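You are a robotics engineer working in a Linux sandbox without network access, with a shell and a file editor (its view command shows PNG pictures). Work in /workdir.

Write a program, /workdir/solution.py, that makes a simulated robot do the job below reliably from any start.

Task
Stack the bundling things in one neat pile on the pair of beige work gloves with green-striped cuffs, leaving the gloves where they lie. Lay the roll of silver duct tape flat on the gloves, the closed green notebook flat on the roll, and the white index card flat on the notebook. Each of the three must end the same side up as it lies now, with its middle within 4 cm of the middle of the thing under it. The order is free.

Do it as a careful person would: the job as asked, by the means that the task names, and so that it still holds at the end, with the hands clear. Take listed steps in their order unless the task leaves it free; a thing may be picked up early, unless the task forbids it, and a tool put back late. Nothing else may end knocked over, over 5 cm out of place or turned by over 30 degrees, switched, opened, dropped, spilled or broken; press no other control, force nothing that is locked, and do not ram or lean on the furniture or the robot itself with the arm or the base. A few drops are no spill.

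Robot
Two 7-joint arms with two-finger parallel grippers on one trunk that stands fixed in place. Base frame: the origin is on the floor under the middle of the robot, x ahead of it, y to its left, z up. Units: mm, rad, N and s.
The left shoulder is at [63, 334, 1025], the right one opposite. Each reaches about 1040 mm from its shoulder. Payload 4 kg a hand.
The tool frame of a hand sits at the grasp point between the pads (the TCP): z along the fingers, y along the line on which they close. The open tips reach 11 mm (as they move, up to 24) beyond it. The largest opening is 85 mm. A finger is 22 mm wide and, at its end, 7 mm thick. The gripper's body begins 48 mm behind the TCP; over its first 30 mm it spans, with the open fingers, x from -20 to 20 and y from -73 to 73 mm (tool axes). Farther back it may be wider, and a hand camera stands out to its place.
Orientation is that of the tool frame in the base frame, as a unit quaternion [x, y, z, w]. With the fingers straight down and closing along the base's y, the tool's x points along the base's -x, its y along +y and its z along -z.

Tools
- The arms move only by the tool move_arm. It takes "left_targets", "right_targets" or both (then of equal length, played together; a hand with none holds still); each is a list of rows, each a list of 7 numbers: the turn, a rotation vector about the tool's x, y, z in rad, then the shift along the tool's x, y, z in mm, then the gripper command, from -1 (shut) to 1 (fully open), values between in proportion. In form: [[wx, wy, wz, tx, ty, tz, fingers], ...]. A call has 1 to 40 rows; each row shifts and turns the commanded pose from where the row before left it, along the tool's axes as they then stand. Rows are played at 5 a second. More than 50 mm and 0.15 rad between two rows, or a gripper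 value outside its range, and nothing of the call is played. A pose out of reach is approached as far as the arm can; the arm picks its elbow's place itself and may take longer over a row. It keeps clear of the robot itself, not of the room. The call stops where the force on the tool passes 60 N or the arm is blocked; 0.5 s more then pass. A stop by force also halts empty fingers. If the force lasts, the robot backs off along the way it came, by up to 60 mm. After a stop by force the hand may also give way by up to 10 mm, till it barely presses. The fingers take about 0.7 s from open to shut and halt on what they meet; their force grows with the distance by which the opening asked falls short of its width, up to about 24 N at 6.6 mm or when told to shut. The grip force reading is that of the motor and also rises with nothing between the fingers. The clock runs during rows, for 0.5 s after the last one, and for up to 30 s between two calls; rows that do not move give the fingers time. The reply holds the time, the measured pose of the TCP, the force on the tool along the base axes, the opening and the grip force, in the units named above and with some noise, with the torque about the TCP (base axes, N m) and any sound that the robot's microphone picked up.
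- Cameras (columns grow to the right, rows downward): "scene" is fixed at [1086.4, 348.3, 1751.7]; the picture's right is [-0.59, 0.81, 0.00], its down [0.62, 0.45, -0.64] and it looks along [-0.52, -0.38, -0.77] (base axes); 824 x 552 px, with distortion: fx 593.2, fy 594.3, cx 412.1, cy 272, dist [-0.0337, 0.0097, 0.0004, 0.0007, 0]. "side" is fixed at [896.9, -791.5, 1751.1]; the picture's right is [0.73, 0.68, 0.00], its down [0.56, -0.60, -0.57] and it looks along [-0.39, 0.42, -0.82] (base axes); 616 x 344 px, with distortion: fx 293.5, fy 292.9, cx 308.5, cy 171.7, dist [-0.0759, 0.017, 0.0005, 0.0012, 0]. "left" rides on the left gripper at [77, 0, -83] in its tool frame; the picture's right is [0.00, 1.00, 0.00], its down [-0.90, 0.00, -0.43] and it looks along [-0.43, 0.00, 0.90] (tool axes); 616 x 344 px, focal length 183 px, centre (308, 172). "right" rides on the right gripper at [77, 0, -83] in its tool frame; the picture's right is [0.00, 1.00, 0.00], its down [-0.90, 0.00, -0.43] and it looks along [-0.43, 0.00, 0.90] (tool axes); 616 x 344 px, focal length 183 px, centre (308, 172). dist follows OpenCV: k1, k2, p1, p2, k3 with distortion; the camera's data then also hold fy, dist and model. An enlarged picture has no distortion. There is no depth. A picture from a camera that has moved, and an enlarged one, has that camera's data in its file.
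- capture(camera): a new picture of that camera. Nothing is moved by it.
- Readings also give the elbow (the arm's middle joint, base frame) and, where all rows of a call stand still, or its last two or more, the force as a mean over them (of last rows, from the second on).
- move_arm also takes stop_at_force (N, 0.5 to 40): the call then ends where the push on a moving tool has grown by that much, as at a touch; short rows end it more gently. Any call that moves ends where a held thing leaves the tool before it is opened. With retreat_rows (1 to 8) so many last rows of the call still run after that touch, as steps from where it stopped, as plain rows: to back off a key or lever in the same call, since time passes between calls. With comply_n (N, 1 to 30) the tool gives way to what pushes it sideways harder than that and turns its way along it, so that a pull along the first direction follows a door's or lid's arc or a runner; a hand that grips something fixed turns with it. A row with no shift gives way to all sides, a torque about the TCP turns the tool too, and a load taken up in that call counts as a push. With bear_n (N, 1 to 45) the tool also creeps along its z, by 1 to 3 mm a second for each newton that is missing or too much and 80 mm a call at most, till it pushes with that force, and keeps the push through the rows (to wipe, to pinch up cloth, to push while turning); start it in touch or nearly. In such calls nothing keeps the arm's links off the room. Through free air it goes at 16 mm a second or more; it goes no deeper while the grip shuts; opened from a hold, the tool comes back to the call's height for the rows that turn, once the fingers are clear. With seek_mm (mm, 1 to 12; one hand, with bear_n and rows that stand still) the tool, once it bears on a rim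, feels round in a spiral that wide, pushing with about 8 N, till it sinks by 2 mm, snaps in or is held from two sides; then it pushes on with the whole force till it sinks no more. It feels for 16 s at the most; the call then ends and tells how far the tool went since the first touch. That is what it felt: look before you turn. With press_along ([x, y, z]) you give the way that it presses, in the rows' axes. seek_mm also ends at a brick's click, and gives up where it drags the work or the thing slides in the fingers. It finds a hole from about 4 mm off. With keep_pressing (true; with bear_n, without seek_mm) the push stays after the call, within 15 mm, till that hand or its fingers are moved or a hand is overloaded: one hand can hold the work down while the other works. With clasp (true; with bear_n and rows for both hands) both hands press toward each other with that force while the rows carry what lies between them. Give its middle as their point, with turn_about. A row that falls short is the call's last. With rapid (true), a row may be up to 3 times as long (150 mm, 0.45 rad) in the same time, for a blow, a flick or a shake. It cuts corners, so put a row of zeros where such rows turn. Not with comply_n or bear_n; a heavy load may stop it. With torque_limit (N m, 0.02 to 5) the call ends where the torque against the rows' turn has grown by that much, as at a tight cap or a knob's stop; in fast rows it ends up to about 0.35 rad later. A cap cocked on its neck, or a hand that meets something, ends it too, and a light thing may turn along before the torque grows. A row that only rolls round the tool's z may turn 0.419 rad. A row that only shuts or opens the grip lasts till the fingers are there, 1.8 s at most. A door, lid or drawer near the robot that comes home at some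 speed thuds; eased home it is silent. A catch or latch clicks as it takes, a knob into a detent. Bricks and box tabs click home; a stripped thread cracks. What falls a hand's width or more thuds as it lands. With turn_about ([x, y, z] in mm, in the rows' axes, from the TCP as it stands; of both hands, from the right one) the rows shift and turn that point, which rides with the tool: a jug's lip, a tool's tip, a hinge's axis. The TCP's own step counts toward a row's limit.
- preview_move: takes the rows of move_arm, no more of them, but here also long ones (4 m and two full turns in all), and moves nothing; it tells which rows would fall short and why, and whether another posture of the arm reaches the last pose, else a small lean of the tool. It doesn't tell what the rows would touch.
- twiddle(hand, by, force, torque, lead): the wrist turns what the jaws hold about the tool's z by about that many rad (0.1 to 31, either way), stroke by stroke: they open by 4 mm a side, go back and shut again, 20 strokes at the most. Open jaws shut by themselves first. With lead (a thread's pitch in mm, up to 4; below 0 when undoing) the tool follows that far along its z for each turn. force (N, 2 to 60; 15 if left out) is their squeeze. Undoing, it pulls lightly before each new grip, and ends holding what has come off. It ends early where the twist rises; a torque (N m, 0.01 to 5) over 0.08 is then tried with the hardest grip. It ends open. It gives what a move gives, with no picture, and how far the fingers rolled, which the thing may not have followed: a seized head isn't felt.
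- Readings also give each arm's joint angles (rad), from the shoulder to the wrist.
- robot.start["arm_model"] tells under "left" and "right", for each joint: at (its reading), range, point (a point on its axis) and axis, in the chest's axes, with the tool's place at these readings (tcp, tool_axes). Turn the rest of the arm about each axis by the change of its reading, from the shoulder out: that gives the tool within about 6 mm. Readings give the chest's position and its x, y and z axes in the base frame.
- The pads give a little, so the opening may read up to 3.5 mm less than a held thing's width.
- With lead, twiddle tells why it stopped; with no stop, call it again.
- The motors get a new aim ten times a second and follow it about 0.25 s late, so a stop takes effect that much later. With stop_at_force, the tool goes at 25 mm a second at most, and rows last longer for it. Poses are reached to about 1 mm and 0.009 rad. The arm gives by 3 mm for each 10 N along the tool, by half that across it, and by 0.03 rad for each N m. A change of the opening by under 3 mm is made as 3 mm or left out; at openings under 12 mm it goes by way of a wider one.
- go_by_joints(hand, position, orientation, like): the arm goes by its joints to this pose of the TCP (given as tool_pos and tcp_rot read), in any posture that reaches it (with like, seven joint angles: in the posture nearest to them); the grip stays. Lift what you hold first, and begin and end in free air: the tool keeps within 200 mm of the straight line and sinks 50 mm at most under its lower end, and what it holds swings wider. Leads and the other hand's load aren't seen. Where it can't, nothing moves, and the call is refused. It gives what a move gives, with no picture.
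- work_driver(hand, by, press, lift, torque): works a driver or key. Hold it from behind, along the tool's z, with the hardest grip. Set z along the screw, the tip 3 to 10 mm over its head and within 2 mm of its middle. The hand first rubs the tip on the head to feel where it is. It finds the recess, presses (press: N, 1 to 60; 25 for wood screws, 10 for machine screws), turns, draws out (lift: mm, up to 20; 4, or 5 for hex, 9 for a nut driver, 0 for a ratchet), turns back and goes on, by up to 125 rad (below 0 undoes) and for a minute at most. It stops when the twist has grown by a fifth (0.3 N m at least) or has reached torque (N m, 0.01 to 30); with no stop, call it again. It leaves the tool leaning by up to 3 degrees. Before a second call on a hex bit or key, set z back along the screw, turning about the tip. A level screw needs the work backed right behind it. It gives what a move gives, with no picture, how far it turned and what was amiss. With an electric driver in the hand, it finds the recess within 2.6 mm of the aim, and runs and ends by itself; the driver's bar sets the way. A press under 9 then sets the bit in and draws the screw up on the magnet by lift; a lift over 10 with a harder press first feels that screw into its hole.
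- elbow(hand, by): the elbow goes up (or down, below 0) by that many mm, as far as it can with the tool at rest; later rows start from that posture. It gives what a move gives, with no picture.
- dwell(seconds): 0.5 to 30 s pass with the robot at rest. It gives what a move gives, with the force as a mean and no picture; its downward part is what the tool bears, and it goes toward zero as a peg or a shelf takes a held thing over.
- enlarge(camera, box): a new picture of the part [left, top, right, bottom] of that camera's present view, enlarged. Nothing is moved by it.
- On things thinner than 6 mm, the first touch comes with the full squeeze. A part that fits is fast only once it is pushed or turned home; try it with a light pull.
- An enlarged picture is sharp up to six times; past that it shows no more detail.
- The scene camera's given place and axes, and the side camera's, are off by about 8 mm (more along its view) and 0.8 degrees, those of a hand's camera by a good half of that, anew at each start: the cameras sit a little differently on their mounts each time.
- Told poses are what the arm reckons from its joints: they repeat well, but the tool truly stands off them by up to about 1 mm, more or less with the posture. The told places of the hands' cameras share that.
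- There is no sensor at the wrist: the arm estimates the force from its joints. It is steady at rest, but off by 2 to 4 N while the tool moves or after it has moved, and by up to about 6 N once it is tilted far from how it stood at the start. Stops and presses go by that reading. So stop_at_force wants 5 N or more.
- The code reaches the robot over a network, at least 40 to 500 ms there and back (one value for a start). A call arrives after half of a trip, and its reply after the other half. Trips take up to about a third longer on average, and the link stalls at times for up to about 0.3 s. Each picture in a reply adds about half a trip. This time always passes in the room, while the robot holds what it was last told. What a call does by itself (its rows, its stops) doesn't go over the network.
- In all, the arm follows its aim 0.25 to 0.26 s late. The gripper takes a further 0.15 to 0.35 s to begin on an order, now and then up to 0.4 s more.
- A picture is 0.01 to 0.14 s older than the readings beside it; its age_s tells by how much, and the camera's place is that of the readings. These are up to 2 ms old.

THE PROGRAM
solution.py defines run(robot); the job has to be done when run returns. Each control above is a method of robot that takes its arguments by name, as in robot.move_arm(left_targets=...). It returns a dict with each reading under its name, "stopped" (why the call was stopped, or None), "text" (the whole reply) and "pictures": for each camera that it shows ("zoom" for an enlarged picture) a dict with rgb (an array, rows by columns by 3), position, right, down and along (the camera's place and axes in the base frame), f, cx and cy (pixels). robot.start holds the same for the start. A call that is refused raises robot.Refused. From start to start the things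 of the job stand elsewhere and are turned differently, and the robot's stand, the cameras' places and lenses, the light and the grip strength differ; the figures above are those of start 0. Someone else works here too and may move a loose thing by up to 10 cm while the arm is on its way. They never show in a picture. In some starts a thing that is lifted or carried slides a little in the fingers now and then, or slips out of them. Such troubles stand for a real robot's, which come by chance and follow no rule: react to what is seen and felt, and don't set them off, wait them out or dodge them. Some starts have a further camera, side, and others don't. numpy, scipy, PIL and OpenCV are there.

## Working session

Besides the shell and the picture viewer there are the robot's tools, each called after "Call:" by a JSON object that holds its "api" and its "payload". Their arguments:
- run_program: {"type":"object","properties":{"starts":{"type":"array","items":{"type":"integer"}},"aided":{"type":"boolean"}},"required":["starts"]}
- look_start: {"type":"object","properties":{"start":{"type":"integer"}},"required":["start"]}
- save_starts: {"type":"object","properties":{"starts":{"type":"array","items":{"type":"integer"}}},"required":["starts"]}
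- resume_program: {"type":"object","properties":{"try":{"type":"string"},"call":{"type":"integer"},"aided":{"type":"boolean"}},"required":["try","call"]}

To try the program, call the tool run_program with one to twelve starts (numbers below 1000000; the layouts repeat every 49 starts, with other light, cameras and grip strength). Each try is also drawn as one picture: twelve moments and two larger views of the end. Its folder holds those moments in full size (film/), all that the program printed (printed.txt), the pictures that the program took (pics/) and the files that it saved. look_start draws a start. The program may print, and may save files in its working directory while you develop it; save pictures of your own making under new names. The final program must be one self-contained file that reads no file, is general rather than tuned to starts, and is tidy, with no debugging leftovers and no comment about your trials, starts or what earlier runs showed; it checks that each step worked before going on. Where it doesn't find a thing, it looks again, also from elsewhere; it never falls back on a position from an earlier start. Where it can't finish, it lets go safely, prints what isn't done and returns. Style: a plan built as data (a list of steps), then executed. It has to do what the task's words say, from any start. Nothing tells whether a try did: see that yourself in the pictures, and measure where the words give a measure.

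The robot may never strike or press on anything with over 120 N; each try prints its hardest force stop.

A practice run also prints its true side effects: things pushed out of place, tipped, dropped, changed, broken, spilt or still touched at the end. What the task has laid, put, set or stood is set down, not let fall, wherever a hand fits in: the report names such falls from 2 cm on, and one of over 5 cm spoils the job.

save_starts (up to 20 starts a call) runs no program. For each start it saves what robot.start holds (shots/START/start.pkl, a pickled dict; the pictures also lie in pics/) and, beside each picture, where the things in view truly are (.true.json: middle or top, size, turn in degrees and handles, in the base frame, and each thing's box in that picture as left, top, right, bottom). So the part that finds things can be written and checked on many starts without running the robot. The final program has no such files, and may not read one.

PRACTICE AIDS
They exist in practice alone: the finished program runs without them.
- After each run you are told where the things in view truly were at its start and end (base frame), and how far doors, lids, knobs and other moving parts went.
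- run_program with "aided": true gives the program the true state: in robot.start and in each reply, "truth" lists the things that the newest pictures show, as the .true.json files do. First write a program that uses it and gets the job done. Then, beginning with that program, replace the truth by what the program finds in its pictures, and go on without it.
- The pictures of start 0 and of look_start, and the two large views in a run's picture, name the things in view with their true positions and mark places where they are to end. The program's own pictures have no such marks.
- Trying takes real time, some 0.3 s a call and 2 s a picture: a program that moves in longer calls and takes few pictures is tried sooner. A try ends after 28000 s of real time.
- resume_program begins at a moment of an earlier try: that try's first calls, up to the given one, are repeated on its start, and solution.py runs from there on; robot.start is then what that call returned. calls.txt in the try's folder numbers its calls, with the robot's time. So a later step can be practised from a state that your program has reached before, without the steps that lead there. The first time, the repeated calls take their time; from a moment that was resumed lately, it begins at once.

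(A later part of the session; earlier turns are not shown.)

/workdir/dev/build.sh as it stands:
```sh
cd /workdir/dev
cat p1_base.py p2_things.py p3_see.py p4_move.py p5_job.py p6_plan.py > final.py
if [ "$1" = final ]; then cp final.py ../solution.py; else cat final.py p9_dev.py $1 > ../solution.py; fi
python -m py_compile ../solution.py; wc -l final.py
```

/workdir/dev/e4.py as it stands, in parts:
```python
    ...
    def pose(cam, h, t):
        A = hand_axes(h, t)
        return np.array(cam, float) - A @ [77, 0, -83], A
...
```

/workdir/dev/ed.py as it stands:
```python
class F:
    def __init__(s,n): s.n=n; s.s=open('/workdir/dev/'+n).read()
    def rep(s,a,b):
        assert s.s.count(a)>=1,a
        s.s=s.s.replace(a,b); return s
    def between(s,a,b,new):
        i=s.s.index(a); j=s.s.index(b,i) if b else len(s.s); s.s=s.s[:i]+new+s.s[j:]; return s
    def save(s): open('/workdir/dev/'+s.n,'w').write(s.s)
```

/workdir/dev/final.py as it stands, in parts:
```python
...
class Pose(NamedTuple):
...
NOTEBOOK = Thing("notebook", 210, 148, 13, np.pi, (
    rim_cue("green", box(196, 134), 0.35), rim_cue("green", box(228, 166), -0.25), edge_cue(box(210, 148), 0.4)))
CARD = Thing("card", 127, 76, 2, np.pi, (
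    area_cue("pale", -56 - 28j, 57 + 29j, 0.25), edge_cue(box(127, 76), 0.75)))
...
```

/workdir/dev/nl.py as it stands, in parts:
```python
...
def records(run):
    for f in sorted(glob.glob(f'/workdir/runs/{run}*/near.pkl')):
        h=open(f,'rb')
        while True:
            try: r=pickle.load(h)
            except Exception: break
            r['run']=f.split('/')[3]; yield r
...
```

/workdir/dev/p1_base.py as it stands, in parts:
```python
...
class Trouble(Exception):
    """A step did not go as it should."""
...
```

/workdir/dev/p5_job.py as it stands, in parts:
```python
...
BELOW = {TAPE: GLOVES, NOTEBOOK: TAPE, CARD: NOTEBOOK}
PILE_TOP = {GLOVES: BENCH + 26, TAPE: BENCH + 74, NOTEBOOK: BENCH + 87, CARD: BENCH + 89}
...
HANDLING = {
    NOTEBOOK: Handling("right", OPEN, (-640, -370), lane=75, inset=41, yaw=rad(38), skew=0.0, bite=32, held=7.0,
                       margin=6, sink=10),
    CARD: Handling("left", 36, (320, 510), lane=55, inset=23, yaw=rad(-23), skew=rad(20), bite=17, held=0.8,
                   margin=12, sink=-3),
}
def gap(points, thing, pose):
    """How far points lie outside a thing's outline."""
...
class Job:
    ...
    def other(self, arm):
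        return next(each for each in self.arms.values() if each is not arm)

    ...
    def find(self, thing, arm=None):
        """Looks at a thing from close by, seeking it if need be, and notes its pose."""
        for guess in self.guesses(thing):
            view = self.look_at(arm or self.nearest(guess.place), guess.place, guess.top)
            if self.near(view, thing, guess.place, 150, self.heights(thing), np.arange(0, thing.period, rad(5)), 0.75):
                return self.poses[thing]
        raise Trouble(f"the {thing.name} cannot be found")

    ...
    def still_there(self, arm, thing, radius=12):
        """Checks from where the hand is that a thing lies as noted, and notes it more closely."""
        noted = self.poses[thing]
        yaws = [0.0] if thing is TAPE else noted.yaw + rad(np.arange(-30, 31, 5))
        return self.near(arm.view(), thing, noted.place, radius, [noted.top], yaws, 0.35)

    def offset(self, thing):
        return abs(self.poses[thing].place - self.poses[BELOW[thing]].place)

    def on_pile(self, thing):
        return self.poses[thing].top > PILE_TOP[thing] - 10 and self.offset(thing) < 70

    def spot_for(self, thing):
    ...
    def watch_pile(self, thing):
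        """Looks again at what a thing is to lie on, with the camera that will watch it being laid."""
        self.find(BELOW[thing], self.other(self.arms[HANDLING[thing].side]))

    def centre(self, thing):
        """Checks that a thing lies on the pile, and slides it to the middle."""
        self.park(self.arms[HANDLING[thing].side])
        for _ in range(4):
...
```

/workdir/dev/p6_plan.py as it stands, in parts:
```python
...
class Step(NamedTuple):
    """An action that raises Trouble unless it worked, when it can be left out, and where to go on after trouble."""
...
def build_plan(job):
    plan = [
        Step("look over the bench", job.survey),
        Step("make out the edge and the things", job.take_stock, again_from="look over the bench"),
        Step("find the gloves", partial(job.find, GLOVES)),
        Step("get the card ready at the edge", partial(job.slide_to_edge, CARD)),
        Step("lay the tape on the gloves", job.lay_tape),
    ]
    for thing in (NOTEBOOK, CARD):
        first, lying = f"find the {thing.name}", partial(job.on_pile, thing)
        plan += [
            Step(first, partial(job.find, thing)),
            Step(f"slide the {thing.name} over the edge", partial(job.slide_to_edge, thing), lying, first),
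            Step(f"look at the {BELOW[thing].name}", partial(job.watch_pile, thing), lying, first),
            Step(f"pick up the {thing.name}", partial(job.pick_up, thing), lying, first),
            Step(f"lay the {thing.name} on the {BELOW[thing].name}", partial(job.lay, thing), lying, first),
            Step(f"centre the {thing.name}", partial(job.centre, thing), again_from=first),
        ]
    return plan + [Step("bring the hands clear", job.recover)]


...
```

```bash
cd /workdir && grep -B9 -A14 "RECOVER the" runs/012_start4/log.txt | sed 's/ elb=.*q=\[[^]]*\]//' | cut -c1-200; echo; echo "moved things:"; grep -hE "^SEE.*still_there.*REJECT" runs/012*/log.txt | cut -c1-130; grep -hE "^SEE.*still_there<lay" runs/01[12]*/log.txt | cut -c1-130 | awk '{print $2,$5,$7,$8,$9,$10}' | paste - - 
```

```text
#92 188s r move<look_at<find<lay_tape p=[ 622.  -405.8 1057.9] z=[ 12.9  -1.8 -99.2] F=[-0.7  1.4  2.5] o=85.3 
SEE#93 tape find<lay_tape (697,-413) 0d top=768 fit=0.95 e=(1,0,-1) z=720-768 t=0 
#94 192s r move<descend<grip_tape<lay_tape p=[ 702.5 -364.1  819.3] z=[   0.     0.6 -100. ] F=[0.  0.8 1.2] o=48.3 
SEE#95 tape still_there<grip_tape< (698,-414) 2d top=768 fit=0.88 e=(2,-1,1) z=720-768 t=0 
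#96 193s r move<grip_tape<lay_tape p=[ 704.  -365.8  809.3] z=[  -0.4   -0.6 -100. ] F=[-0.1  0.5  1.7] o=48.3 
#97 196s r feel<grip_tape<lay_tape p=[ 703.8 -365.9  755.7] z=[  -0.4   -0.6 -100. ] F=[-0.4  0.6  1. ] o=48.3 
#98 199s r fingers<take_hold<grip_tape<lay_tape p=[ 703.8 -365.8  755.6] z=[  -0.4   -0.6 -100. ] F=[ 0.3 -0.3  2.2] o=21.3 
#99 200s r move<carry<lay_tape p=[ 703.5 -365.8  796. ] z=[  -0.4   -0.4 -100. ] F=[-1.1  1.3 -1.1] o=21.3 
#100 202s r move<carry<lay_tape p=[ 688.1 -298.9  795.8] z=[   0.4   -0.6 -100. ] F=[-0.1  1.2  0. ] o=0.0 STOP stopped in row 5 (right hand): the held thing left the tool; the commanded pose is now t
RECOVER the right hand did not get there: stopped in row 5 (right hand): the held thing left the tool; the commanded pose is now the measured one
#101 204s r fingers<release<recover<_recover p=[ 688.2 -298.9  796.1] z=[   0.4   -0.6 -100. ] F=[-0.5  1.2  0.2] o=47.5 
#102 207s r move<release<recover<_recover p=[ 687.3 -299.2  855.6] z=[   0.4   -0.6 -100. ] F=[-0.9  0.6  0.2] o=47.5 
#103 208s r move<rise<park<recover<_recover p=[ 687.7 -298.7  879.4] z=[   0.2   -0.6 -100. ] F=[-0.3  1.1  0. ] o=47.5 
#104 211s r move<park<recover<_recover p=[ 387.2 -499.8 1045. ] z=[ 34.7   0.  -93.8] F=[-1.2  0.2  0.7] o=85.3 
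#105 214s r move<look_at<find<lay_tape p=[ 610.5 -347.2 1096.5] z=[ 13.   -0.1 -99.2] F=[-1.3 -0.6  0.1] o=85.3 
SEE#106 tape find<lay_tape (688,-394) 2d top=768 fit=0.94 e=(0,2,0) z=720-768 t=0 
#107 218s r move<park<look_at<find<lay_tape p=[ 386.4 -498.9 1044.4] z=[ 34.4  -0.4 -93.9] F=[0.5 0.4 0.9] o=85.3 
#108 222s l move<look_at<find<lay_tape p=[ 567.6   39.6 1025.6] z=[ 11.3  -6.6 -99.1] F=[ 1.3 -0.2  1.2] o=85.3 
SEE#109 gloves find<lay_tape (633,2) -49d top=738 fit=0.78 e=(9,-2,2) z=720-746 t=0 
#110 226s l move<park<look_at<find<lay_tape p=[ 386.1  500.8 1045.3] z=[ 34.4  -0.4 -93.9] F=[ 2.2 -0.8  0.4] o=85.3 
#111 229s r move<look_at<find<lay_tape p=[ 611.5 -388.9 1056. ] z=[ 12.7  -0.8 -99.2] F=[-0.3 -0.4  1.3] o=85.3 
SEE#112 tape find<lay_tape (689,-394) 2d top=768 fit=0.92 e=(1,2,0) z=720-768 t=0 
#113 232s r move<descend<grip_tape<lay_tape p=[ 693.3 -345.7  820. ] z=[  -0.    -0.4 -100. ] F=[ 0.3  1.1 -0.8] o=48.3 
SEE#114 tape still_there<grip_tape< (689,-396) -2d top=768 fit=0.88 e=(1,-0,1) z=720-768 t=0 

moved things:
SEE#69 tape still_there<grip_tape< (664,-196) -2d top=768 fit=-0.06 e=(33,-37,1) z=720-768 t=0 REJECT
SEE#84 tape still_there<grip_tape< (689,-374) -2d top=768 fit=-0.21 e=(-7,39,2) z=720-768 t=0 REJECT
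SEE#31 card still_there<stroke<sli (540,405) -83d top=722 fit=-0.18 e=(-26,90,25) z=718-740 t=9 REJECT
notebook 50d fit=0.75 e=(-2,1,-0) z=812-828 t=1	card -40d fit=0.71 e=(2,-0,-1) z=827-832 t=1
notebook 50d fit=0.78 e=(-1,1,-0) z=815-829 t=0	card -40d fit=0.85 e=(1,-1,0) z=826-830 t=1
notebook 51d fit=0.74 e=(-2,-1,1) z=811-827 t=1	card -41d fit=0.79 e=(0,-1,0) z=826-830 t=1
notebook 50d fit=0.75 e=(-0,-0,-0) z=813-828 t=0	card -40d fit=0.89 e=(-0,1,0) z=826-830 t=1
notebook 50d fit=0.75 e=(1,-1,-0) z=812-826 t=0	card -40d fit=0.84 e=(1,-0,1) z=828-832 t=1
notebook 50d fit=0.70 e=(-1,-2,-0) z=811-827 t=1	card -40d fit=0.80 e=(1,1,-0) z=824-828 t=0
notebook 53d fit=0.63 e=(1,-1,1) z=811-827 t=1	card -41d fit=0.81 e=(-1,0,0) z=829-834 t=1
notebook 48d fit=0.75 e=(-2,0,-0) z=813-828 t=0	card -41d fit=0.82 e=(1,1,-1) z=826-831 t=1
notebook 51d fit=0.70 e=(1,-0,1) z=813-828 t=1	card -41d fit=0.82 e=(1,-1,-1) z=826-830 t=1
notebook 49d fit=0.70 e=(1,-1,-0) z=810-826 t=1	card -39d fit=0.83 e=(-1,1,-0) z=827-831 t=1
notebook 51d fit=0.73 e=(-0,-1,1) z=810-827 t=1	card -41d fit=0.90 e=(-0,-1,0) z=825-829 t=1
notebook 50d fit=0.66 e=(-1,1,1) z=811-826 t=1	card -39d fit=0.84 e=(0,-1,-0) z=826-832 t=2
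notebook 50d fit=0.83 e=(-2,1,-0) z=813-828 t=1	card -40d fit=0.88 e=(-1,0,0) z=827-832 t=1
notebook 51d fit=0.73 e=(-1,1,1) z=813-827 t=0	card -41d fit=0.82 e=(2,1,0) z=828-834 t=1
```

```bash
cd /workdir/dev && python - <<'E'
from ed import F
f=F('p5_job.py')
f.rep('''        return self.poses[thing].top > PILE_TOP[thing] - 10 and self.offset(thing) < 70
''','''        pose, below = self.poses[thing], BELOW[thing]
        return pose.top > PILE_TOP[thing] - 10 and gap(pose.place, below, self.poses[below]) < 10
''')
f.rep('''        """Looks again at what a thing is to lie on, with the camera that will watch it being laid."""
        self.find(BELOW[thing], self.other(self.arms[HANDLING[thing].side]))
''','''        """Looks again at what a thing is to lie on, with the camera that will watch it being laid."""
        below = BELOW[thing]
        self.find(below, self.other(self.arms[HANDLING[thing].side]))
        if not self.on_pile(below) or self.offset(below) > 30:
            raise Trouble(f"the {below.name} no longer lies in its place")
''').save()
f=F('p6_plan.py')
f.between('''    for thing in (NOTEBOOK, CARD):''','''    return plan +''','''    for thing, redo_below in ((NOTEBOOK, "lay the tape on the gloves"), (CARD, "find the notebook")):
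        first, below, lying = f"find the {thing.name}", BELOW[thing].name, partial(job.on_pile, thing)
        plan += [
            Step(first, partial(job.find, thing)),
            Step(f"slide the {thing.name} over the edge", partial(job.slide_to_edge, thing), lying, first),
            Step(f"look at the {below}", partial(job.watch_pile, thing), lying, redo_below),
            Step(f"pick up the {thing.name}", partial(job.pick_up, thing), lying, first),
            Step(f"lay the {thing.name} on the {below}", partial(job.lay, thing), lying, first),
            Step(f"centre the {thing.name}", partial(job.centre, thing), again_from=first),
        ]
''').save()
E
sh build.sh; cd ..; grep -B4 -A8 "t=9 REJECT" runs/012_start*/log.txt | sed 's/ elb=.*q=\[[^]]*\]//; s/^runs.012_//' | cut -c1-190
```

```text
990 final.py
start9/log.txt-#27 77s l move<look_at<find<slide_to_edge p=[ 483.2  397.9 1009.6] z=[ 12.9   2.1 -99.1] F=[0.3 0.3 0.4] o=85.2 
start9/log.txt-SEE#28 card find<slide_to_edge (555,410) 71d top=722 fit=1.08 e=(-1,1,1) z=720-722 t=0 
start9/log.txt-#29 81s l move<descend<stroke<slide_to_edge p=[554.5 411.5 771.1] z=[  -0.2   -0.1 -100. ] F=[ 0.8 -0.6  0.3] o=36.0 
start9/log.txt-#30 84s l feel<stroke<slide_to_edge p=[554.4 410.5 743. ] z=[  -0.2   -0.1 -100. ] F=[ 1.4 -0.9  2.7] o=36.0 STOP stopped in row 8 (left hand): the force on the tool changed b
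start9/log.txt:SEE#31 card still_there<stroke<sli (540,405) -83d top=722 fit=-0.18 e=(-26,90,25) z=718-740 t=9 REJECT
start9/log.txt-#32 86s l move<stroke<slide_to_edge p=[554.7 410.6 781.6] z=[  -0.2   -0.1 -100. ] F=[-0.9 -0.4 -0.2] o=36.0 
start9/log.txt-#33 89s l move<rise<look_at<find<stroke<slide_to_edge p=[554.1 409.6 879.3] z=[  -0.2   -0.1 -100. ] F=[ 1.  -0.8  0.5] o=36.0 
start9/log.txt-#34 91s l move<look_at<find<stroke<slide_to_edge p=[ 479.6  398.4 1009.7] z=[ 13.5   1.6 -99.1] F=[ 0.2 -0.1  0.2] o=85.2 
start9/log.txt-SEE#35 card find<stroke<slide_to_e (565,316) 72d top=722 fit=1.12 e=(-1,1,0) z=720-722 t=0 
start9/log.txt-#36 95s l move<descend<stroke<slide_to_edge p=[563.9 317.2 769.9] z=[  -0.4    0.7 -100. ] F=[ 1.1 -0.4  0.4] o=36.0 
start9/log.txt-#37 98s l feel<stroke<slide_to_edge p=[564.9 317.  744.9] z=[  -0.4    0.7 -100. ] F=[ 0.7 -0.2  1.4] o=36.0 STOP stopped in row 7 (left hand): the force on the tool changed b
start9/log.txt-SEE#38 card still_there<stroke<sli (565,316) 72d top=722 fit=1.08 e=(-2,2,0) z=720-722 t=0 
start9/log.txt-#39 104s l stroke<slide_to_edge p=[547.8 321.6 744.4] z=[   1.    0. -100.] F=[ 3.   3.1 11.5] o=36.4 
```

Call:
{"api": "run_program", "payload": {"starts": [12,8,13,14,15,16,17,18,19,20,21,22], "aided": true}}

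```text
start 12: the program ran to its end; ended at 340 s after 171 calls; force stops 0; side effects: none; picture: runs/013_start12/film.png
truly, at the start (base frame, mm): duct tape middle [734.0, -132.0, 744.0], turned -98.0 degrees; work gloves middle [723.0, 227.0, 733.0], turned -162.0 degrees; notebook middle [727.0, -357.0, 726.0], turned 11.0 degrees; bundle card middle [636.0, 456.0, 721.0], turned 53.0 degrees
truly, at the end (base frame, mm): duct tape middle [726.0, 217.0, 770.0], turned -71.0 degrees; work gloves middle [723.0, 227.0, 733.0], turned -162.0 degrees; notebook middle [725.0, 220.0, 801.0], turned -40.0 degrees; bundle card middle [718.0, 226.0, 808.0], turned -41.0 degrees
truly, parts that move: red carton top front flap turns from 90 (shut) to 0 (open) degrees: -52.1 at the start, -52.1 to -52.1 on the way, -52.1 at the end; green-marked carton top front flap turns from 90 (shut) to 0 (open) degrees: -1 at the start, -1 to -1 on the way, -1 at the end; red carton tape length turns from 0 (shut) to 165 (open) degrees: -0.1 at the start, -0.1 to -0.1 on the way, -0.1 at the end; small carton top front flap turns from 90 (shut) to 0 (open) degrees: 48 at the start, 48 to 48 on the way, 48 at the end; foil-lined carton top front flap turns from 90 (shut) to 0 (open) degrees: -35 at the start, -35 to -35 on the way, -35 at the end; plain carton top front flap turns from 90 (shut) to 0 (open) degrees: 2 at the start, 2 to 2 on the way, 2 at the end; plain carton tape length turns from 0 (shut) to 165 (open) degrees: -90.2 at the start, -90.2 to -90.2 on the way, -90.2 at the end; plain carton bottom front flap turns from 90 (shut) to 0 (open) degrees: 89.8 at the start, 89.8 to 89.8 on the way, 89.8 at the end
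Done: the tape, the notebook and the card lie on the gloves.

start 8: the program ran to its end; ended at 399 s after 215 calls; force stops 0; side effects: none; picture: runs/013_start8/film.png
truly, at the start (base frame, mm): duct tape middle [778.0, -307.0, 744.0], turned 146.0 degrees; work gloves middle [763.0, 67.0, 733.0], turned 132.0 degrees; notebook middle [566.0, -255.0, 726.0], turned -91.0 degrees; bundle card middle [875.0, 314.0, 721.0], turned 112.0 degrees
truly, at the end (base frame, mm): duct tape middle [756.0, 71.0, 770.0], turned 171.0 degrees; work gloves middle [763.0, 67.0, 733.0], turned 132.0 degrees; notebook middle [754.0, 74.0, 801.0], turned -40.0 degrees; bundle card middle [750.0, 79.0, 808.0], turned 141.0 degrees
truly, parts that move: red carton top front flap turns from 90 (shut) to 0 (open) degrees: -52.1 at the start, -52.1 to -52.1 on the way, -52.1 at the end; green-marked carton top front flap turns from 90 (shut) to 0 (open) degrees: -1 at the start, -1 to -1 on the way, -1 at the end; foil-lined carton top front flap turns from 90 (shut) to 0 (open) degrees: -35 at the start, -35 to -35 on the way, -35 at the end; green-marked carton tape length turns from 0 (shut) to 165 (open) degrees: -90.2 at the start, -90.2 to -90.2 on the way, -90.2 at the end; red carton bottom front flap turns from 90 (shut) to 0 (open) degrees: 89.9 at the start, 89.9 to 89.9 on the way, 89.9 at the end; red carton top right flap turns from 90 (shut) to 0 (open) degrees: 50.2 at the start, 50.2 to 50.2 on the way, 50.2 at the end; red carton top left flap turns from 90 (shut) to 0 (open) degrees: 27 at the start, 27 to 27 on the way, 27 at the end; small carton top front flap turns from 90 (shut) to 0 (open) degrees: 48 at the start, 48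 to 48 on the way, 48 at the end
Trouble in 'lay the tape on the gloves': the right hand did not get there: stopped in row 6 (right hand): the held thing left the tool; the commanded pose is now the measured one
Done: the tape, the notebook and the card lie on the gloves.

start 13: the program ran to its end; ended at 442 s after 214 calls; force stops 0; side effects: none; picture: runs/013_start13/film.png
truly, at the start (base frame, mm): duct tape middle [917.0, -448.0, 744.0], turned -5.0 degrees; work gloves middle [743.0, 88.0, 733.0], turned 122.0 degrees; notebook middle [671.0, -490.0, 726.0], turned 170.0 degrees; bundle card middle [886.0, 369.0, 721.0], turned 34.0 degrees
truly, at the end (base frame, mm): duct tape middle [734.0, 92.0, 770.0], turned 30.0 degrees; work gloves middle [743.0, 88.0, 733.0], turned 122.0 degrees; notebook middle [737.0, 91.0, 801.0], turned 141.0 degrees; bundle card middle [726.0, 99.0, 808.0], turned -39.0 degrees
truly, parts that move: red carton top front flap turns from 90 (shut) to 0 (open) degrees: -52.1 at the start, -52.1 to -52.1 on the way, -52.1 at the end; green-marked carton top front flap turns from 90 (shut) to 0 (open) degrees: -1 at the start, -1 to -1 on the way, -1 at the end; red carton tape length turns from 0 (shut) to 165 (open) degrees: -0.1 at the start, -0.1 to -0.1 on the way, -0.1 at the end; small carton top front flap turns from 90 (shut) to 0 (open) degrees: 48 at the start, 48 to 48 on the way, 48 at the end; foil-lined carton top front flap turns from 90 (shut) to 0 (open) degrees: -35 at the start, -35 to -35 on the way, -35 at the end; plain carton top front flap turns from 90 (shut) to 0 (open) degrees: 2 at the start, 2 to 2 on the way, 2 at the end; red carton top right flap turns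 from 90 (shut) to 0 (open) degrees: 50.2 at the start, 50.2 to 50.2 on the way, 50.2 at the end; green-marked carton tape length turns from 0 (shut) to 165 (open) degrees: -90.2 at the start, -90.2 to -90.2 on the way, -90.2 at the end
Done: the tape, the notebook and the card lie on the gloves.

start 14: the program ran to its end; ended at 362 s after 202 calls; force stops 0; side effects: none; picture: runs/013_start14/film.png
truly, at the start (base frame, mm): duct tape middle [920.0, -154.0, 744.0], turned -55.0 degrees; work gloves middle [729.0, -71.0, 733.0], turned -90.0 degrees; notebook middle [786.0, -486.0, 726.0], turned -6.0 degrees; bundle card middle [775.0, 371.0, 721.0], turned -158.0 degrees
truly, at the end (base frame, mm): duct tape middle [724.0, -66.0, 770.0], turned -44.0 degrees; work gloves middle [729.0, -71.0, 733.0], turned -90.0 degrees; notebook middle [723.0, -64.0, 801.0], turned -40.0 degrees; bundle card middle [717.0, -55.0, 808.0], turned 140.0 degrees
truly, parts that move: red carton top front flap turns from 90 (shut) to 0 (open) degrees: -52.1 at the start, -52.1 to -52.1 on the way, -52.1 at the end; green-marked carton top front flap turns from 90 (shut) to 0 (open) degrees: -1 at the start, -1 to -1 on the way, -1 at the end; red carton tape length turns from 0 (shut) to 165 (open) degrees: -0.1 at the start, -0.1 to -0.1 on the way, -0.1 at the end; small carton top front flap turns from 90 (shut) to 0 (open) degrees: 48 at the start, 48 to 48 on the way, 48 at the end; plain carton top front flap turns from 90 (shut) to 0 (open) degrees: 2 at the start, 2 to 2 on the way, 2 at the end; foil-lined carton top front flap turns from 90 (shut) to 0 (open) degrees: -35 at the start, -35 to -35 on the way, -35 at the end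; red carton top right flap turns from 90 (shut) to 0 (open) degrees: 50.2 at the start, 50.2 to 50.2 on the way, 50.2 at the end; red carton bottom front flap turns from 90 (shut) to 0 (open) degrees: 89.9 at the start, 89.9 to 89.9 on the way, 89.9 at the end
Done: the tape, the notebook and the card lie on the gloves.

start 15: the program ran to its end; ended at 340 s after 178 calls; force stops 0; side effects: none; picture: runs/013_start15/film.png
truly, at the start (base frame, mm): duct tape middle [860.0, -424.0, 744.0], turned 151.0 degrees; work gloves middle [765.0, -143.0, 733.0], turned 164.0 degrees; notebook middle [625.0, -451.0, 726.0], turned 62.0 degrees; bundle card middle [690.0, 444.0, 721.0], turned -90.0 degrees
truly, at the end (base frame, mm): duct tape middle [768.0, -135.0, 770.0], turned 177.0 degrees; work gloves middle [765.0, -143.0, 733.0], turned 164.0 degrees; notebook middle [772.0, -138.0, 801.0], turned 140.0 degrees; bundle card middle [763.0, -124.0, 808.0], turned -40.0 degrees
truly, parts that move: red carton top front flap turns from 90 (shut) to 0 (open) degrees: -52.1 at the start, -52.1 to -52.1 on the way, -52.1 at the end; green-marked carton top front flap turns from 90 (shut) to 0 (open) degrees: -1 at the start, -1 to -1 on the way, -1 at the end; red carton tape length turns from 0 (shut) to 165 (open) degrees: -0.1 at the start, -0.1 to -0.1 on the way, -0.1 at the end; small carton top front flap turns from 90 (shut) to 0 (open) degrees: 48 at the start, 48 to 48 on the way, 48 at the end; small carton tape length turns from 0 (shut) to 165 (open) degrees: -90.1 at the start, -90.1 to -90.1 on the way, -90.1 at the end; plain carton top front flap turns from 90 (shut) to 0 (open) degrees: 2 at the start, 2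 to 2 on the way, 2 at the end; foil-lined carton top front flap turns from 90 (shut) to 0 (open) degrees: -35 at the start, -35 to -35 on the way, -35 at the end; red carton bottom front flap turns from 90 (shut) to 0 (open) degrees: 89.9 at the start, 89.9 to 89.9 on the way, 89.9 at the end
Done: the tape, the notebook and the card lie on the gloves.

start 16: the program ran to its end; ended at 351 s after 180 calls; force stops 0; side effects: none; picture: runs/013_start16/film.png
truly, at the start (base frame, mm): duct tape middle [762.0, -393.0, 744.0], turned -138.0 degrees; work gloves middle [817.0, 56.0, 733.0], turned -109.0 degrees; notebook middle [560.0, -365.0, 726.0], turned -154.0 degrees; bundle card middle [726.0, 335.0, 721.0], turned -56.0 degrees
truly, at the end (base frame, mm): duct tape middle [804.0, 60.0, 770.0], turned -105.0 degrees; work gloves middle [817.0, 56.0, 733.0], turned -109.0 degrees; notebook middle [807.0, 59.0, 801.0], turned 140.0 degrees; bundle card middle [797.0, 68.0, 808.0], turned -41.0 degrees
truly, parts that move: red carton top front flap turns from 90 (shut) to 0 (open) degrees: -52.1 at the start, -52.1 to -52.1 on the way, -52.1 at the end; green-marked carton top front flap turns from 90 (shut) to 0 (open) degrees: -1 at the start, -1 to -1 on the way, -1 at the end; foil-lined carton top front flap turns from 90 (shut) to 0 (open) degrees: -35 at the start, -35 to -35 on the way, -35 at the end; red carton top right flap turns from 90 (shut) to 0 (open) degrees: 50.2 at the start, 50.2 to 50.2 on the way, 50.2 at the end; green-marked carton tape length turns from 0 (shut) to 165 (open) degrees: -90.2 at the start, -90.2 to -90.2 on the way, -90.2 at the end; red carton tape length turns from 0 (shut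) to 165 (open) degrees: -0.1 at the start, -0.1 to -0.1 on the way, -0.1 at the end; red carton bottom front flap turns from 90 (shut) to 0 (open) degrees: 89.9 at the start, 89.9 to 89.9 on the way, 89.9 at the end; red carton top left flap turns from 90 (shut) to 0 (open) degrees: 27 at the start, 27 to 27 on the way, 27 at the end
Done: the tape, the notebook and the card lie on the gloves.

start 17: the program ran to its end; ended at 334 s after 198 calls; force stops 0; side effects: none; picture: runs/013_start17/film.png
truly, at the start (base frame, mm): duct tape middle [908.0, -215.0, 744.0], turned -106.0 degrees; work gloves middle [603.0, -59.0, 733.0], turned 93.0 degrees; notebook middle [610.0, -322.0, 726.0], turned 82.0 degrees; bundle card middle [861.0, 432.0, 721.0], turned -22.0 degrees
truly, at the end (base frame, mm): duct tape middle [607.0, -54.0, 770.0], turned -86.0 degrees; work gloves middle [603.0, -59.0, 733.0], turned 93.0 degrees; notebook middle [610.0, -57.0, 801.0], turned 140.0 degrees; bundle card middle [606.0, -49.0, 808.0], turned -40.0 degrees
truly, parts that move: red carton top front flap turns from 90 (shut) to 0 (open) degrees: -52.1 at the start, -52.1 to -52.1 on the way, -52.1 at the end; green-marked carton top front flap turns from 90 (shut) to 0 (open) degrees: -1 at the start, -1 to -1 on the way, -1 at the end; foil-lined carton top front flap turns from 90 (shut) to 0 (open) degrees: -35 at the start, -35 to -35 on the way, -35 at the end; red carton tape length turns from 0 (shut) to 165 (open) degrees: -0.1 at the start, -0.1 to -0.1 on the way, -0.1 at the end; small carton top front flap turns from 90 (shut) to 0 (open) degrees: 48 at the start, 48 to 48 on the way, 48 at the end; red carton top right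 flap turns from 90 (shut) to 0 (open) degrees: 50.2 at the start, 50.2 to 50.2 on the way, 50.2 at the end; green-marked carton tape length turns from 0 (shut) to 165 (open) degrees: -90.2 at the start, -90.2 to -90.2 on the way, -90.2 at the end; red carton top left flap turns from 90 (shut) to 0 (open) degrees: 27 at the start, 27 to 27 on the way, 27 at the end
Done: the tape, the notebook and the card lie on the gloves.

start 18: the program ran to its end; ended at 412 s after 194 calls; force stops 0; side effects: none; picture: runs/013_start18/film.png
truly, at the start (base frame, mm): duct tape middle [730.0, -228.0, 744.0], turned 92.0 degrees; work gloves middle [800.0, 108.0, 733.0], turned 144.0 degrees; notebook middle [543.0, -554.0, 726.0], turned 175.0 degrees; bundle card middle [774.0, 354.0, 721.0], turned -125.0 degrees
truly, at the end (base frame, mm): duct tape middle [794.0, 115.0, 770.0], turned 115.0 degrees; work gloves middle [800.0, 108.0, 733.0], turned 144.0 degrees; notebook middle [798.0, 115.0, 801.0], turned 140.0 degrees; bundle card middle [789.0, 126.0, 808.0], turned 140.0 degrees
truly, parts that move: red carton top front flap turns from 90 (shut) to 0 (open) degrees: -52.1 at the start, -52.1 to -52.1 on the way, -52.1 at the end; green-marked carton top front flap turns from 90 (shut) to 0 (open) degrees: -1 at the start, -1 to -1 on the way, -1 at the end; foil-lined carton top front flap turns from 90 (shut) to 0 (open) degrees: -35 at the start, -35 to -35 on the way, -35 at the end; red carton top right flap turns from 90 (shut) to 0 (open) degrees: 50.2 at the start, 50.2 to 50.2 on the way, 50.2 at the end; green-marked carton tape length turns from 0 (shut) to 165 (open) degrees: -90.2 at the start, -90.2 to -90.2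 on the way, -90.2 at the end; red carton tape length turns from 0 (shut) to 165 (open) degrees: -0.1 at the start, -0.1 to -0.1 on the way, -0.1 at the end; red carton top left flap turns from 90 (shut) to 0 (open) degrees: 27 at the start, 27 to 27 on the way, 27 at the end; small carton top front flap turns from 90 (shut) to 0 (open) degrees: 48 at the start, 48 to 48 on the way, 48 at the end
Done: the tape, the notebook and the card lie on the gloves.

start 19: the program ran to its end; ended at 374 s after 187 calls; force stops 0; side effects: none; picture: runs/013_start19/film.png
truly, at the start (base frame, mm): duct tape middle [757.0, -245.0, 744.0], turned -49.0 degrees; work gloves middle [714.0, -41.0, 733.0], turned -3.0 degrees; notebook middle [730.0, -451.0, 726.0], turned 67.0 degrees; bundle card middle [851.0, 338.0, 721.0], turned 125.0 degrees
truly, at the end (base frame, mm): duct tape middle [711.0, -43.0, 770.0], turned -33.0 degrees; work gloves middle [714.0, -41.0, 733.0], turned -3.0 degrees; notebook middle [715.0, -44.0, 801.0], turned 140.0 degrees; bundle card middle [705.0, -32.0, 808.0], turned 140.0 degrees
truly, parts that move: red carton top front flap turns from 90 (shut) to 0 (open) degrees: -52.1 at the start, -52.1 to -52.1 on the way, -52.1 at the end; green-marked carton top front flap turns from 90 (shut) to 0 (open) degrees: -1 at the start, -1 to -1 on the way, -1 at the end; foil-lined carton top front flap turns from 90 (shut) to 0 (open) degrees: -35 at the start, -35 to -35 on the way, -35 at the end; red carton tape length turns from 0 (shut) to 165 (open) degrees: -0.1 at the start, -0.1 to -0.1 on the way, -0.1 at the end; small carton top front flap turns from 90 (shut) to 0 (open) degrees: 48 at the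 start, 48 to 48 on the way, 48 at the end; plain carton top front flap turns from 90 (shut) to 0 (open) degrees: 2 at the start, 2 to 2 on the way, 2 at the end; green-marked carton tape length turns from 0 (shut) to 165 (open) degrees: -90.2 at the start, -90.2 to -90.2 on the way, -90.2 at the end; red carton top right flap turns from 90 (shut) to 0 (open) degrees: 50.2 at the start, 50.2 to 50.2 on the way, 50.2 at the end
Done: the tape, the notebook and the card lie on the gloves.

start 20: the program ran to its end; ended at 355 s after 180 calls; force stops 0; side effects: none; picture: runs/013_start20/film.png
truly, at the start (base frame, mm): duct tape middle [857.0, -385.0, 744.0], turned 85.0 degrees; work gloves middle [611.0, -118.0, 733.0], turned -113.0 degrees; notebook middle [635.0, -435.0, 726.0], turned 146.0 degrees; bundle card middle [764.0, 208.0, 721.0], turned -116.0 degrees
truly, at the end (base frame, mm): duct tape middle [608.0, -118.0, 770.0], turned 114.0 degrees; work gloves middle [611.0, -118.0, 733.0], turned -113.0 degrees; notebook middle [612.0, -119.0, 801.0], turned 140.0 degrees; bundle card middle [602.0, -109.0, 808.0], turned 140.0 degrees
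truly, parts that move: red carton top front flap turns from 90 (shut) to 0 (open) degrees: -52.1 at the start, -52.1 to -52.1 on the way, -52.1 at the end; green-marked carton top front flap turns from 90 (shut) to 0 (open) degrees: -1 at the start, -1 to -1 on the way, -1 at the end; foil-lined carton top front flap turns from 90 (shut) to 0 (open) degrees: -35 at the start, -35 to -35 on the way, -35 at the end; red carton top right flap turns from 90 (shut) to 0 (open) degrees: 50.2 at the start, 50.2 to 50.2 on the way, 50.2 at the end; green-marked carton tape length turns from 0 (shut) to 165 (open) degrees: -90.2 at the start, -90.2 to -90.2 on the way, -90.2 at the end; red carton tape length turns from 0 (shut) to 165 (open) degrees: -0.1 at the start, -0.1 to -0.1 on the way, -0.1 at the end; red carton top left flap turns from 90 (shut) to 0 (open) degrees: 27 at the start, 27 to 27 on the way, 27 at the end; small carton top front flap turns from 90 (shut) to 0 (open) degrees: 48 at the start, 48 to 48 on the way, 48 at the end
Done: the tape, the notebook and the card lie on the gloves.

start 21: the program ran to its end; ended at 329 s after 181 calls; force stops 0; side effects: none; picture: runs/013_start21/film.png
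truly, at the start (base frame, mm): duct tape middle [839.0, -138.0, 744.0], turned 78.0 degrees; work gloves middle [570.0, 17.0, 733.0], turned -45.0 degrees; notebook middle [584.0, -623.0, 726.0], turned 121.0 degrees; bundle card middle [707.0, 436.0, 721.0], turned -17.0 degrees
truly, at the end (base frame, mm): duct tape middle [577.0, 16.0, 770.0], turned 99.0 degrees; work gloves middle [570.0, 17.0, 733.0], turned -45.0 degrees; notebook middle [580.0, 15.0, 801.0], turned 140.0 degrees; bundle card middle [570.0, 25.0, 808.0], turned -41.0 degrees
truly, parts that move: red carton top front flap turns from 90 (shut) to 0 (open) degrees: -52.1 at the start, -52.1 to -52.1 on the way, -52.1 at the end; green-marked carton top front flap turns from 90 (shut) to 0 (open) degrees: -1 at the start, -1 to -1 on the way, -1 at the end; foil-lined carton top front flap turns from 90 (shut) to 0 (open) degrees: -35 at the start, -35 to -35 on the way, -35 at the end; red carton top right flap turns from 90 (shut) to 0 (open) degrees: 50.2 at the start, 50.2 to 50.2 on the way, 50.2 at the end; green-marked carton tape length turns from 0 (shut) to 165 (open) degrees: -90.2 at the start, -90.2 to -90.2 on the way, -90.2 at the end; red carton bottom front flap turns from 90 (shut) to 0 (open) degrees: 89.9 at the start, 89.9 to 89.9 on the way, 89.9 at the end; green-marked carton top left flap turns from 90 (shut) to 0 (open) degrees: 3 at the start, 3 to 3 on the way, 3 at the end; red carton side panel turns from 0 (shut) to 88 (open) degrees: -0 at the start, -0 to -0 on the way, -0 at the end
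Done: the tape, the notebook and the card lie on the gloves.

start 22: the program ran to its end; ended at 403 s after 185 calls; force stops 0; side effects: none; picture: runs/013_start22/film.png
truly, at the start (base frame, mm): duct tape middle [797.0, -201.0, 744.0], turned 18.0 degrees; work gloves middle [834.0, 20.0, 733.0], turned -166.0 degrees; notebook middle [593.0, -487.0, 726.0], turned 177.0 degrees; bundle card middle [763.0, 412.0, 721.0], turned 23.0 degrees
truly, at the end (base frame, mm): duct tape middle [838.0, 21.0, 770.0], turned 35.0 degrees; work gloves middle [834.0, 20.0, 733.0], turned -166.0 degrees; notebook middle [841.0, 20.0, 801.0], turned 139.0 degrees; bundle card middle [835.0, 27.0, 808.0], turned -43.0 degrees
truly, parts that move: red carton top front flap turns from 90 (shut) to 0 (open) degrees: -52.1 at the start, -52.1 to -52.1 on the way, -52.1 at the end; green-marked carton top front flap turns from 90 (shut) to 0 (open) degrees: -1 at the start, -1 to -1 on the way, -1 at the end; foil-lined carton top front flap turns from 90 (shut) to 0 (open) degrees: -35 at the start, -35 to -35 on the way, -35 at the end; red carton tape length turns from 0 (shut) to 165 (open) degrees: -0.1 at the start, -0.1 to -0.1 on the way, -0.1 at the end; small carton top front flap turns from 90 (shut) to 0 (open) degrees: 48 at the start, 48 to 48 on the way, 48 at the end; plain carton top front flap turns from 90 (shut) to 0 (open) degrees: 2 at the start, 2 to 2 on the way, 2 at the end; red carton top right flap turns from 90 (shut) to 0 (open) degrees: 50.2 at the start, 50.2 to 50.2 on the way, 50.2 at the end; red carton bottom front flap turns from 90 (shut) to 0 (open) degrees: 89.9 at the start, 89.9 to 89.9 on the way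, 89.9 at the end
Done: the tape, the notebook and the card lie on the gloves.
```

```bash
cd /workdir/dev && cat > sl.py <<'E'
exec(open('nl.py').read().split("if __name__")[0])
import sys,collections,re
out=collections.defaultdict(str)
for r in records(sys.argv[1]):
    if r['radius']==45:
        p=Pose(*r['got']); y0=np.mean(r['yaws']); out[r['run']]+=f" {r['thing'][:4]} d={abs(p.place-r['place']):.0f} {np.degrees(p.yaw-y0):.0f}d"
for k,v in out.items():
    log=open(f'/workdir/runs/{k}/log.txt').read()
    moved=re.findall(r'SEE#\d+ (\w+) still_there.*REJECT',log)
    print(k,v,'| moved',moved,'| rec',log.count('RECOVER')-1,'| centre strokes',len(re.findall(r' stroke<centre',log)))
E
python sl.py '01[23]'; grep -B3 -A7 "RECOVER the" ../runs/013_start8/log.txt | sed 's/ elb=.*q=\[[^]]*\]//' | cut -c1-150
```

```text
012_start10  note d=7 3d card d=2 0d | moved [] | rec 0 | centre strokes 1
012_start11  note d=0 -2d card d=2 0d | moved ['tape'] | rec 0 | centre strokes 1
012_start2  note d=5 1d card d=1 -1d | moved [] | rec 0 | centre strokes 1
012_start4  note d=2 -1d card d=1 0d | moved ['tape'] | rec 1 | centre strokes 1
012_start5  note d=1 1d card d=1 0d | moved [] | rec 0 | centre strokes 1
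012_start6  note d=3 -0d card d=2 0d | moved [] | rec 0 | centre strokes 1
012_start7  note d=2 -0d card d=1 -0d | moved [] | rec 0 | centre strokes 2
012_start9  note d=4 1d card d=4 0d | moved ['card'] | rec 0 | centre strokes 1
013_start12  note d=3 -0d card d=4 0d | moved [] | rec 0 | centre strokes 1
013_start13  note d=3 -0d card d=2 0d | moved ['tape'] | rec 0 | centre strokes 1
013_start14  note d=2 -0d card d=2 0d | moved ['tape'] | rec 0 | centre strokes 1
013_start15  note d=1 1d card d=3 -0d | moved [] | rec 0 | centre strokes 1
013_start16  note d=2 1d card d=2 0d | moved [] | rec 0 | centre strokes 1
013_start17  note d=1 0d card d=1 0d | moved [] | rec 0 | centre strokes 2
013_start18  note d=0 1d card d=2 1d | moved ['card'] | rec 0 | centre strokes 1
013_start19  note d=1 -0d card d=0 0d | moved [] | rec 0 | centre strokes 1
013_start20  note d=2 -0d card d=1 -1d | moved [] | rec 0 | centre strokes 1
013_start21  note d=10 0d card d=1 0d | moved ['card'] | rec 0 | centre strokes 1
013_start22  note d=3 1d card d=2 0d | moved ['notebook'] | rec 0 | centre strokes 1
013_start8  note d=4 0d card d=4 0d | moved [] | rec 1 | centre strokes 1
#82 144s r fingers<take_hold<grip_tape<lay_tape p=[ 777.7 -258.6  755.6] z=[ 31.2   1.4 -95. ] F=[-1.   0.9  0. ] o=22.1 
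#83 146s r move<carry<lay_tape p=[ 779.1 -257.4  796.2] z=[ 31.2   1.4 -95. ] F=[-1.5  0.6 -2.2] o=22.1 
#84 148s r move<carry<lay_tape p=[ 767.9 -176.5  795.2] z=[ 31.2   4.2 -94.9] F=[-1.3  0.2 -0.8] o=0.0 STOP stopped in row 6 (right hand): the held th
RECOVER the right hand did not get there: stopped in row 6 (right hand): the held thing left the tool; the commanded pose is now the measured one
#85 150s r fingers<release<recover<_recover p=[ 767.8 -176.6  794.9] z=[ 31.2   4.4 -94.9] F=[-1.3  0.8 -0.8] o=47.9 
#86 151s r move<release<recover<_recover p=[ 748.3 -179.   852.1] z=[ 31.2   4.4 -94.9] F=[-1.2 -0.8 -1. ] o=47.9 
#87 152s r move<rise<park<recover<_recover p=[ 749.  -178.9  879.6] z=[ 31.2   4.4 -94.9] F=[ 0.2 -0.5 -0.2] o=47.9 
#88 156s r move<park<recover<_recover p=[ 385.7 -499.6 1047.1] z=[ 34.4  -0.5 -93.9] F=[-0.5  1.6 -0.5] o=85.3 
#89 159s r move<look_at<find<lay_tape p=[ 687.8 -236.7 1091.6] z=[ 17.    2.6 -98.5] F=[-0.6  0.  -1.4] o=85.3 
SEE#90 tape find<lay_tape (787,-268) 2d top=768 fit=0.95 e=(1,2,-1) z=720-768 t=0 
#91 163s r move<park<look_at<find<lay_tape p=[ 386.5 -498.5 1044.8] z=[ 34.1   0.6 -94. ] F=[-0.7  0.  -1. ] o=85.3 
```

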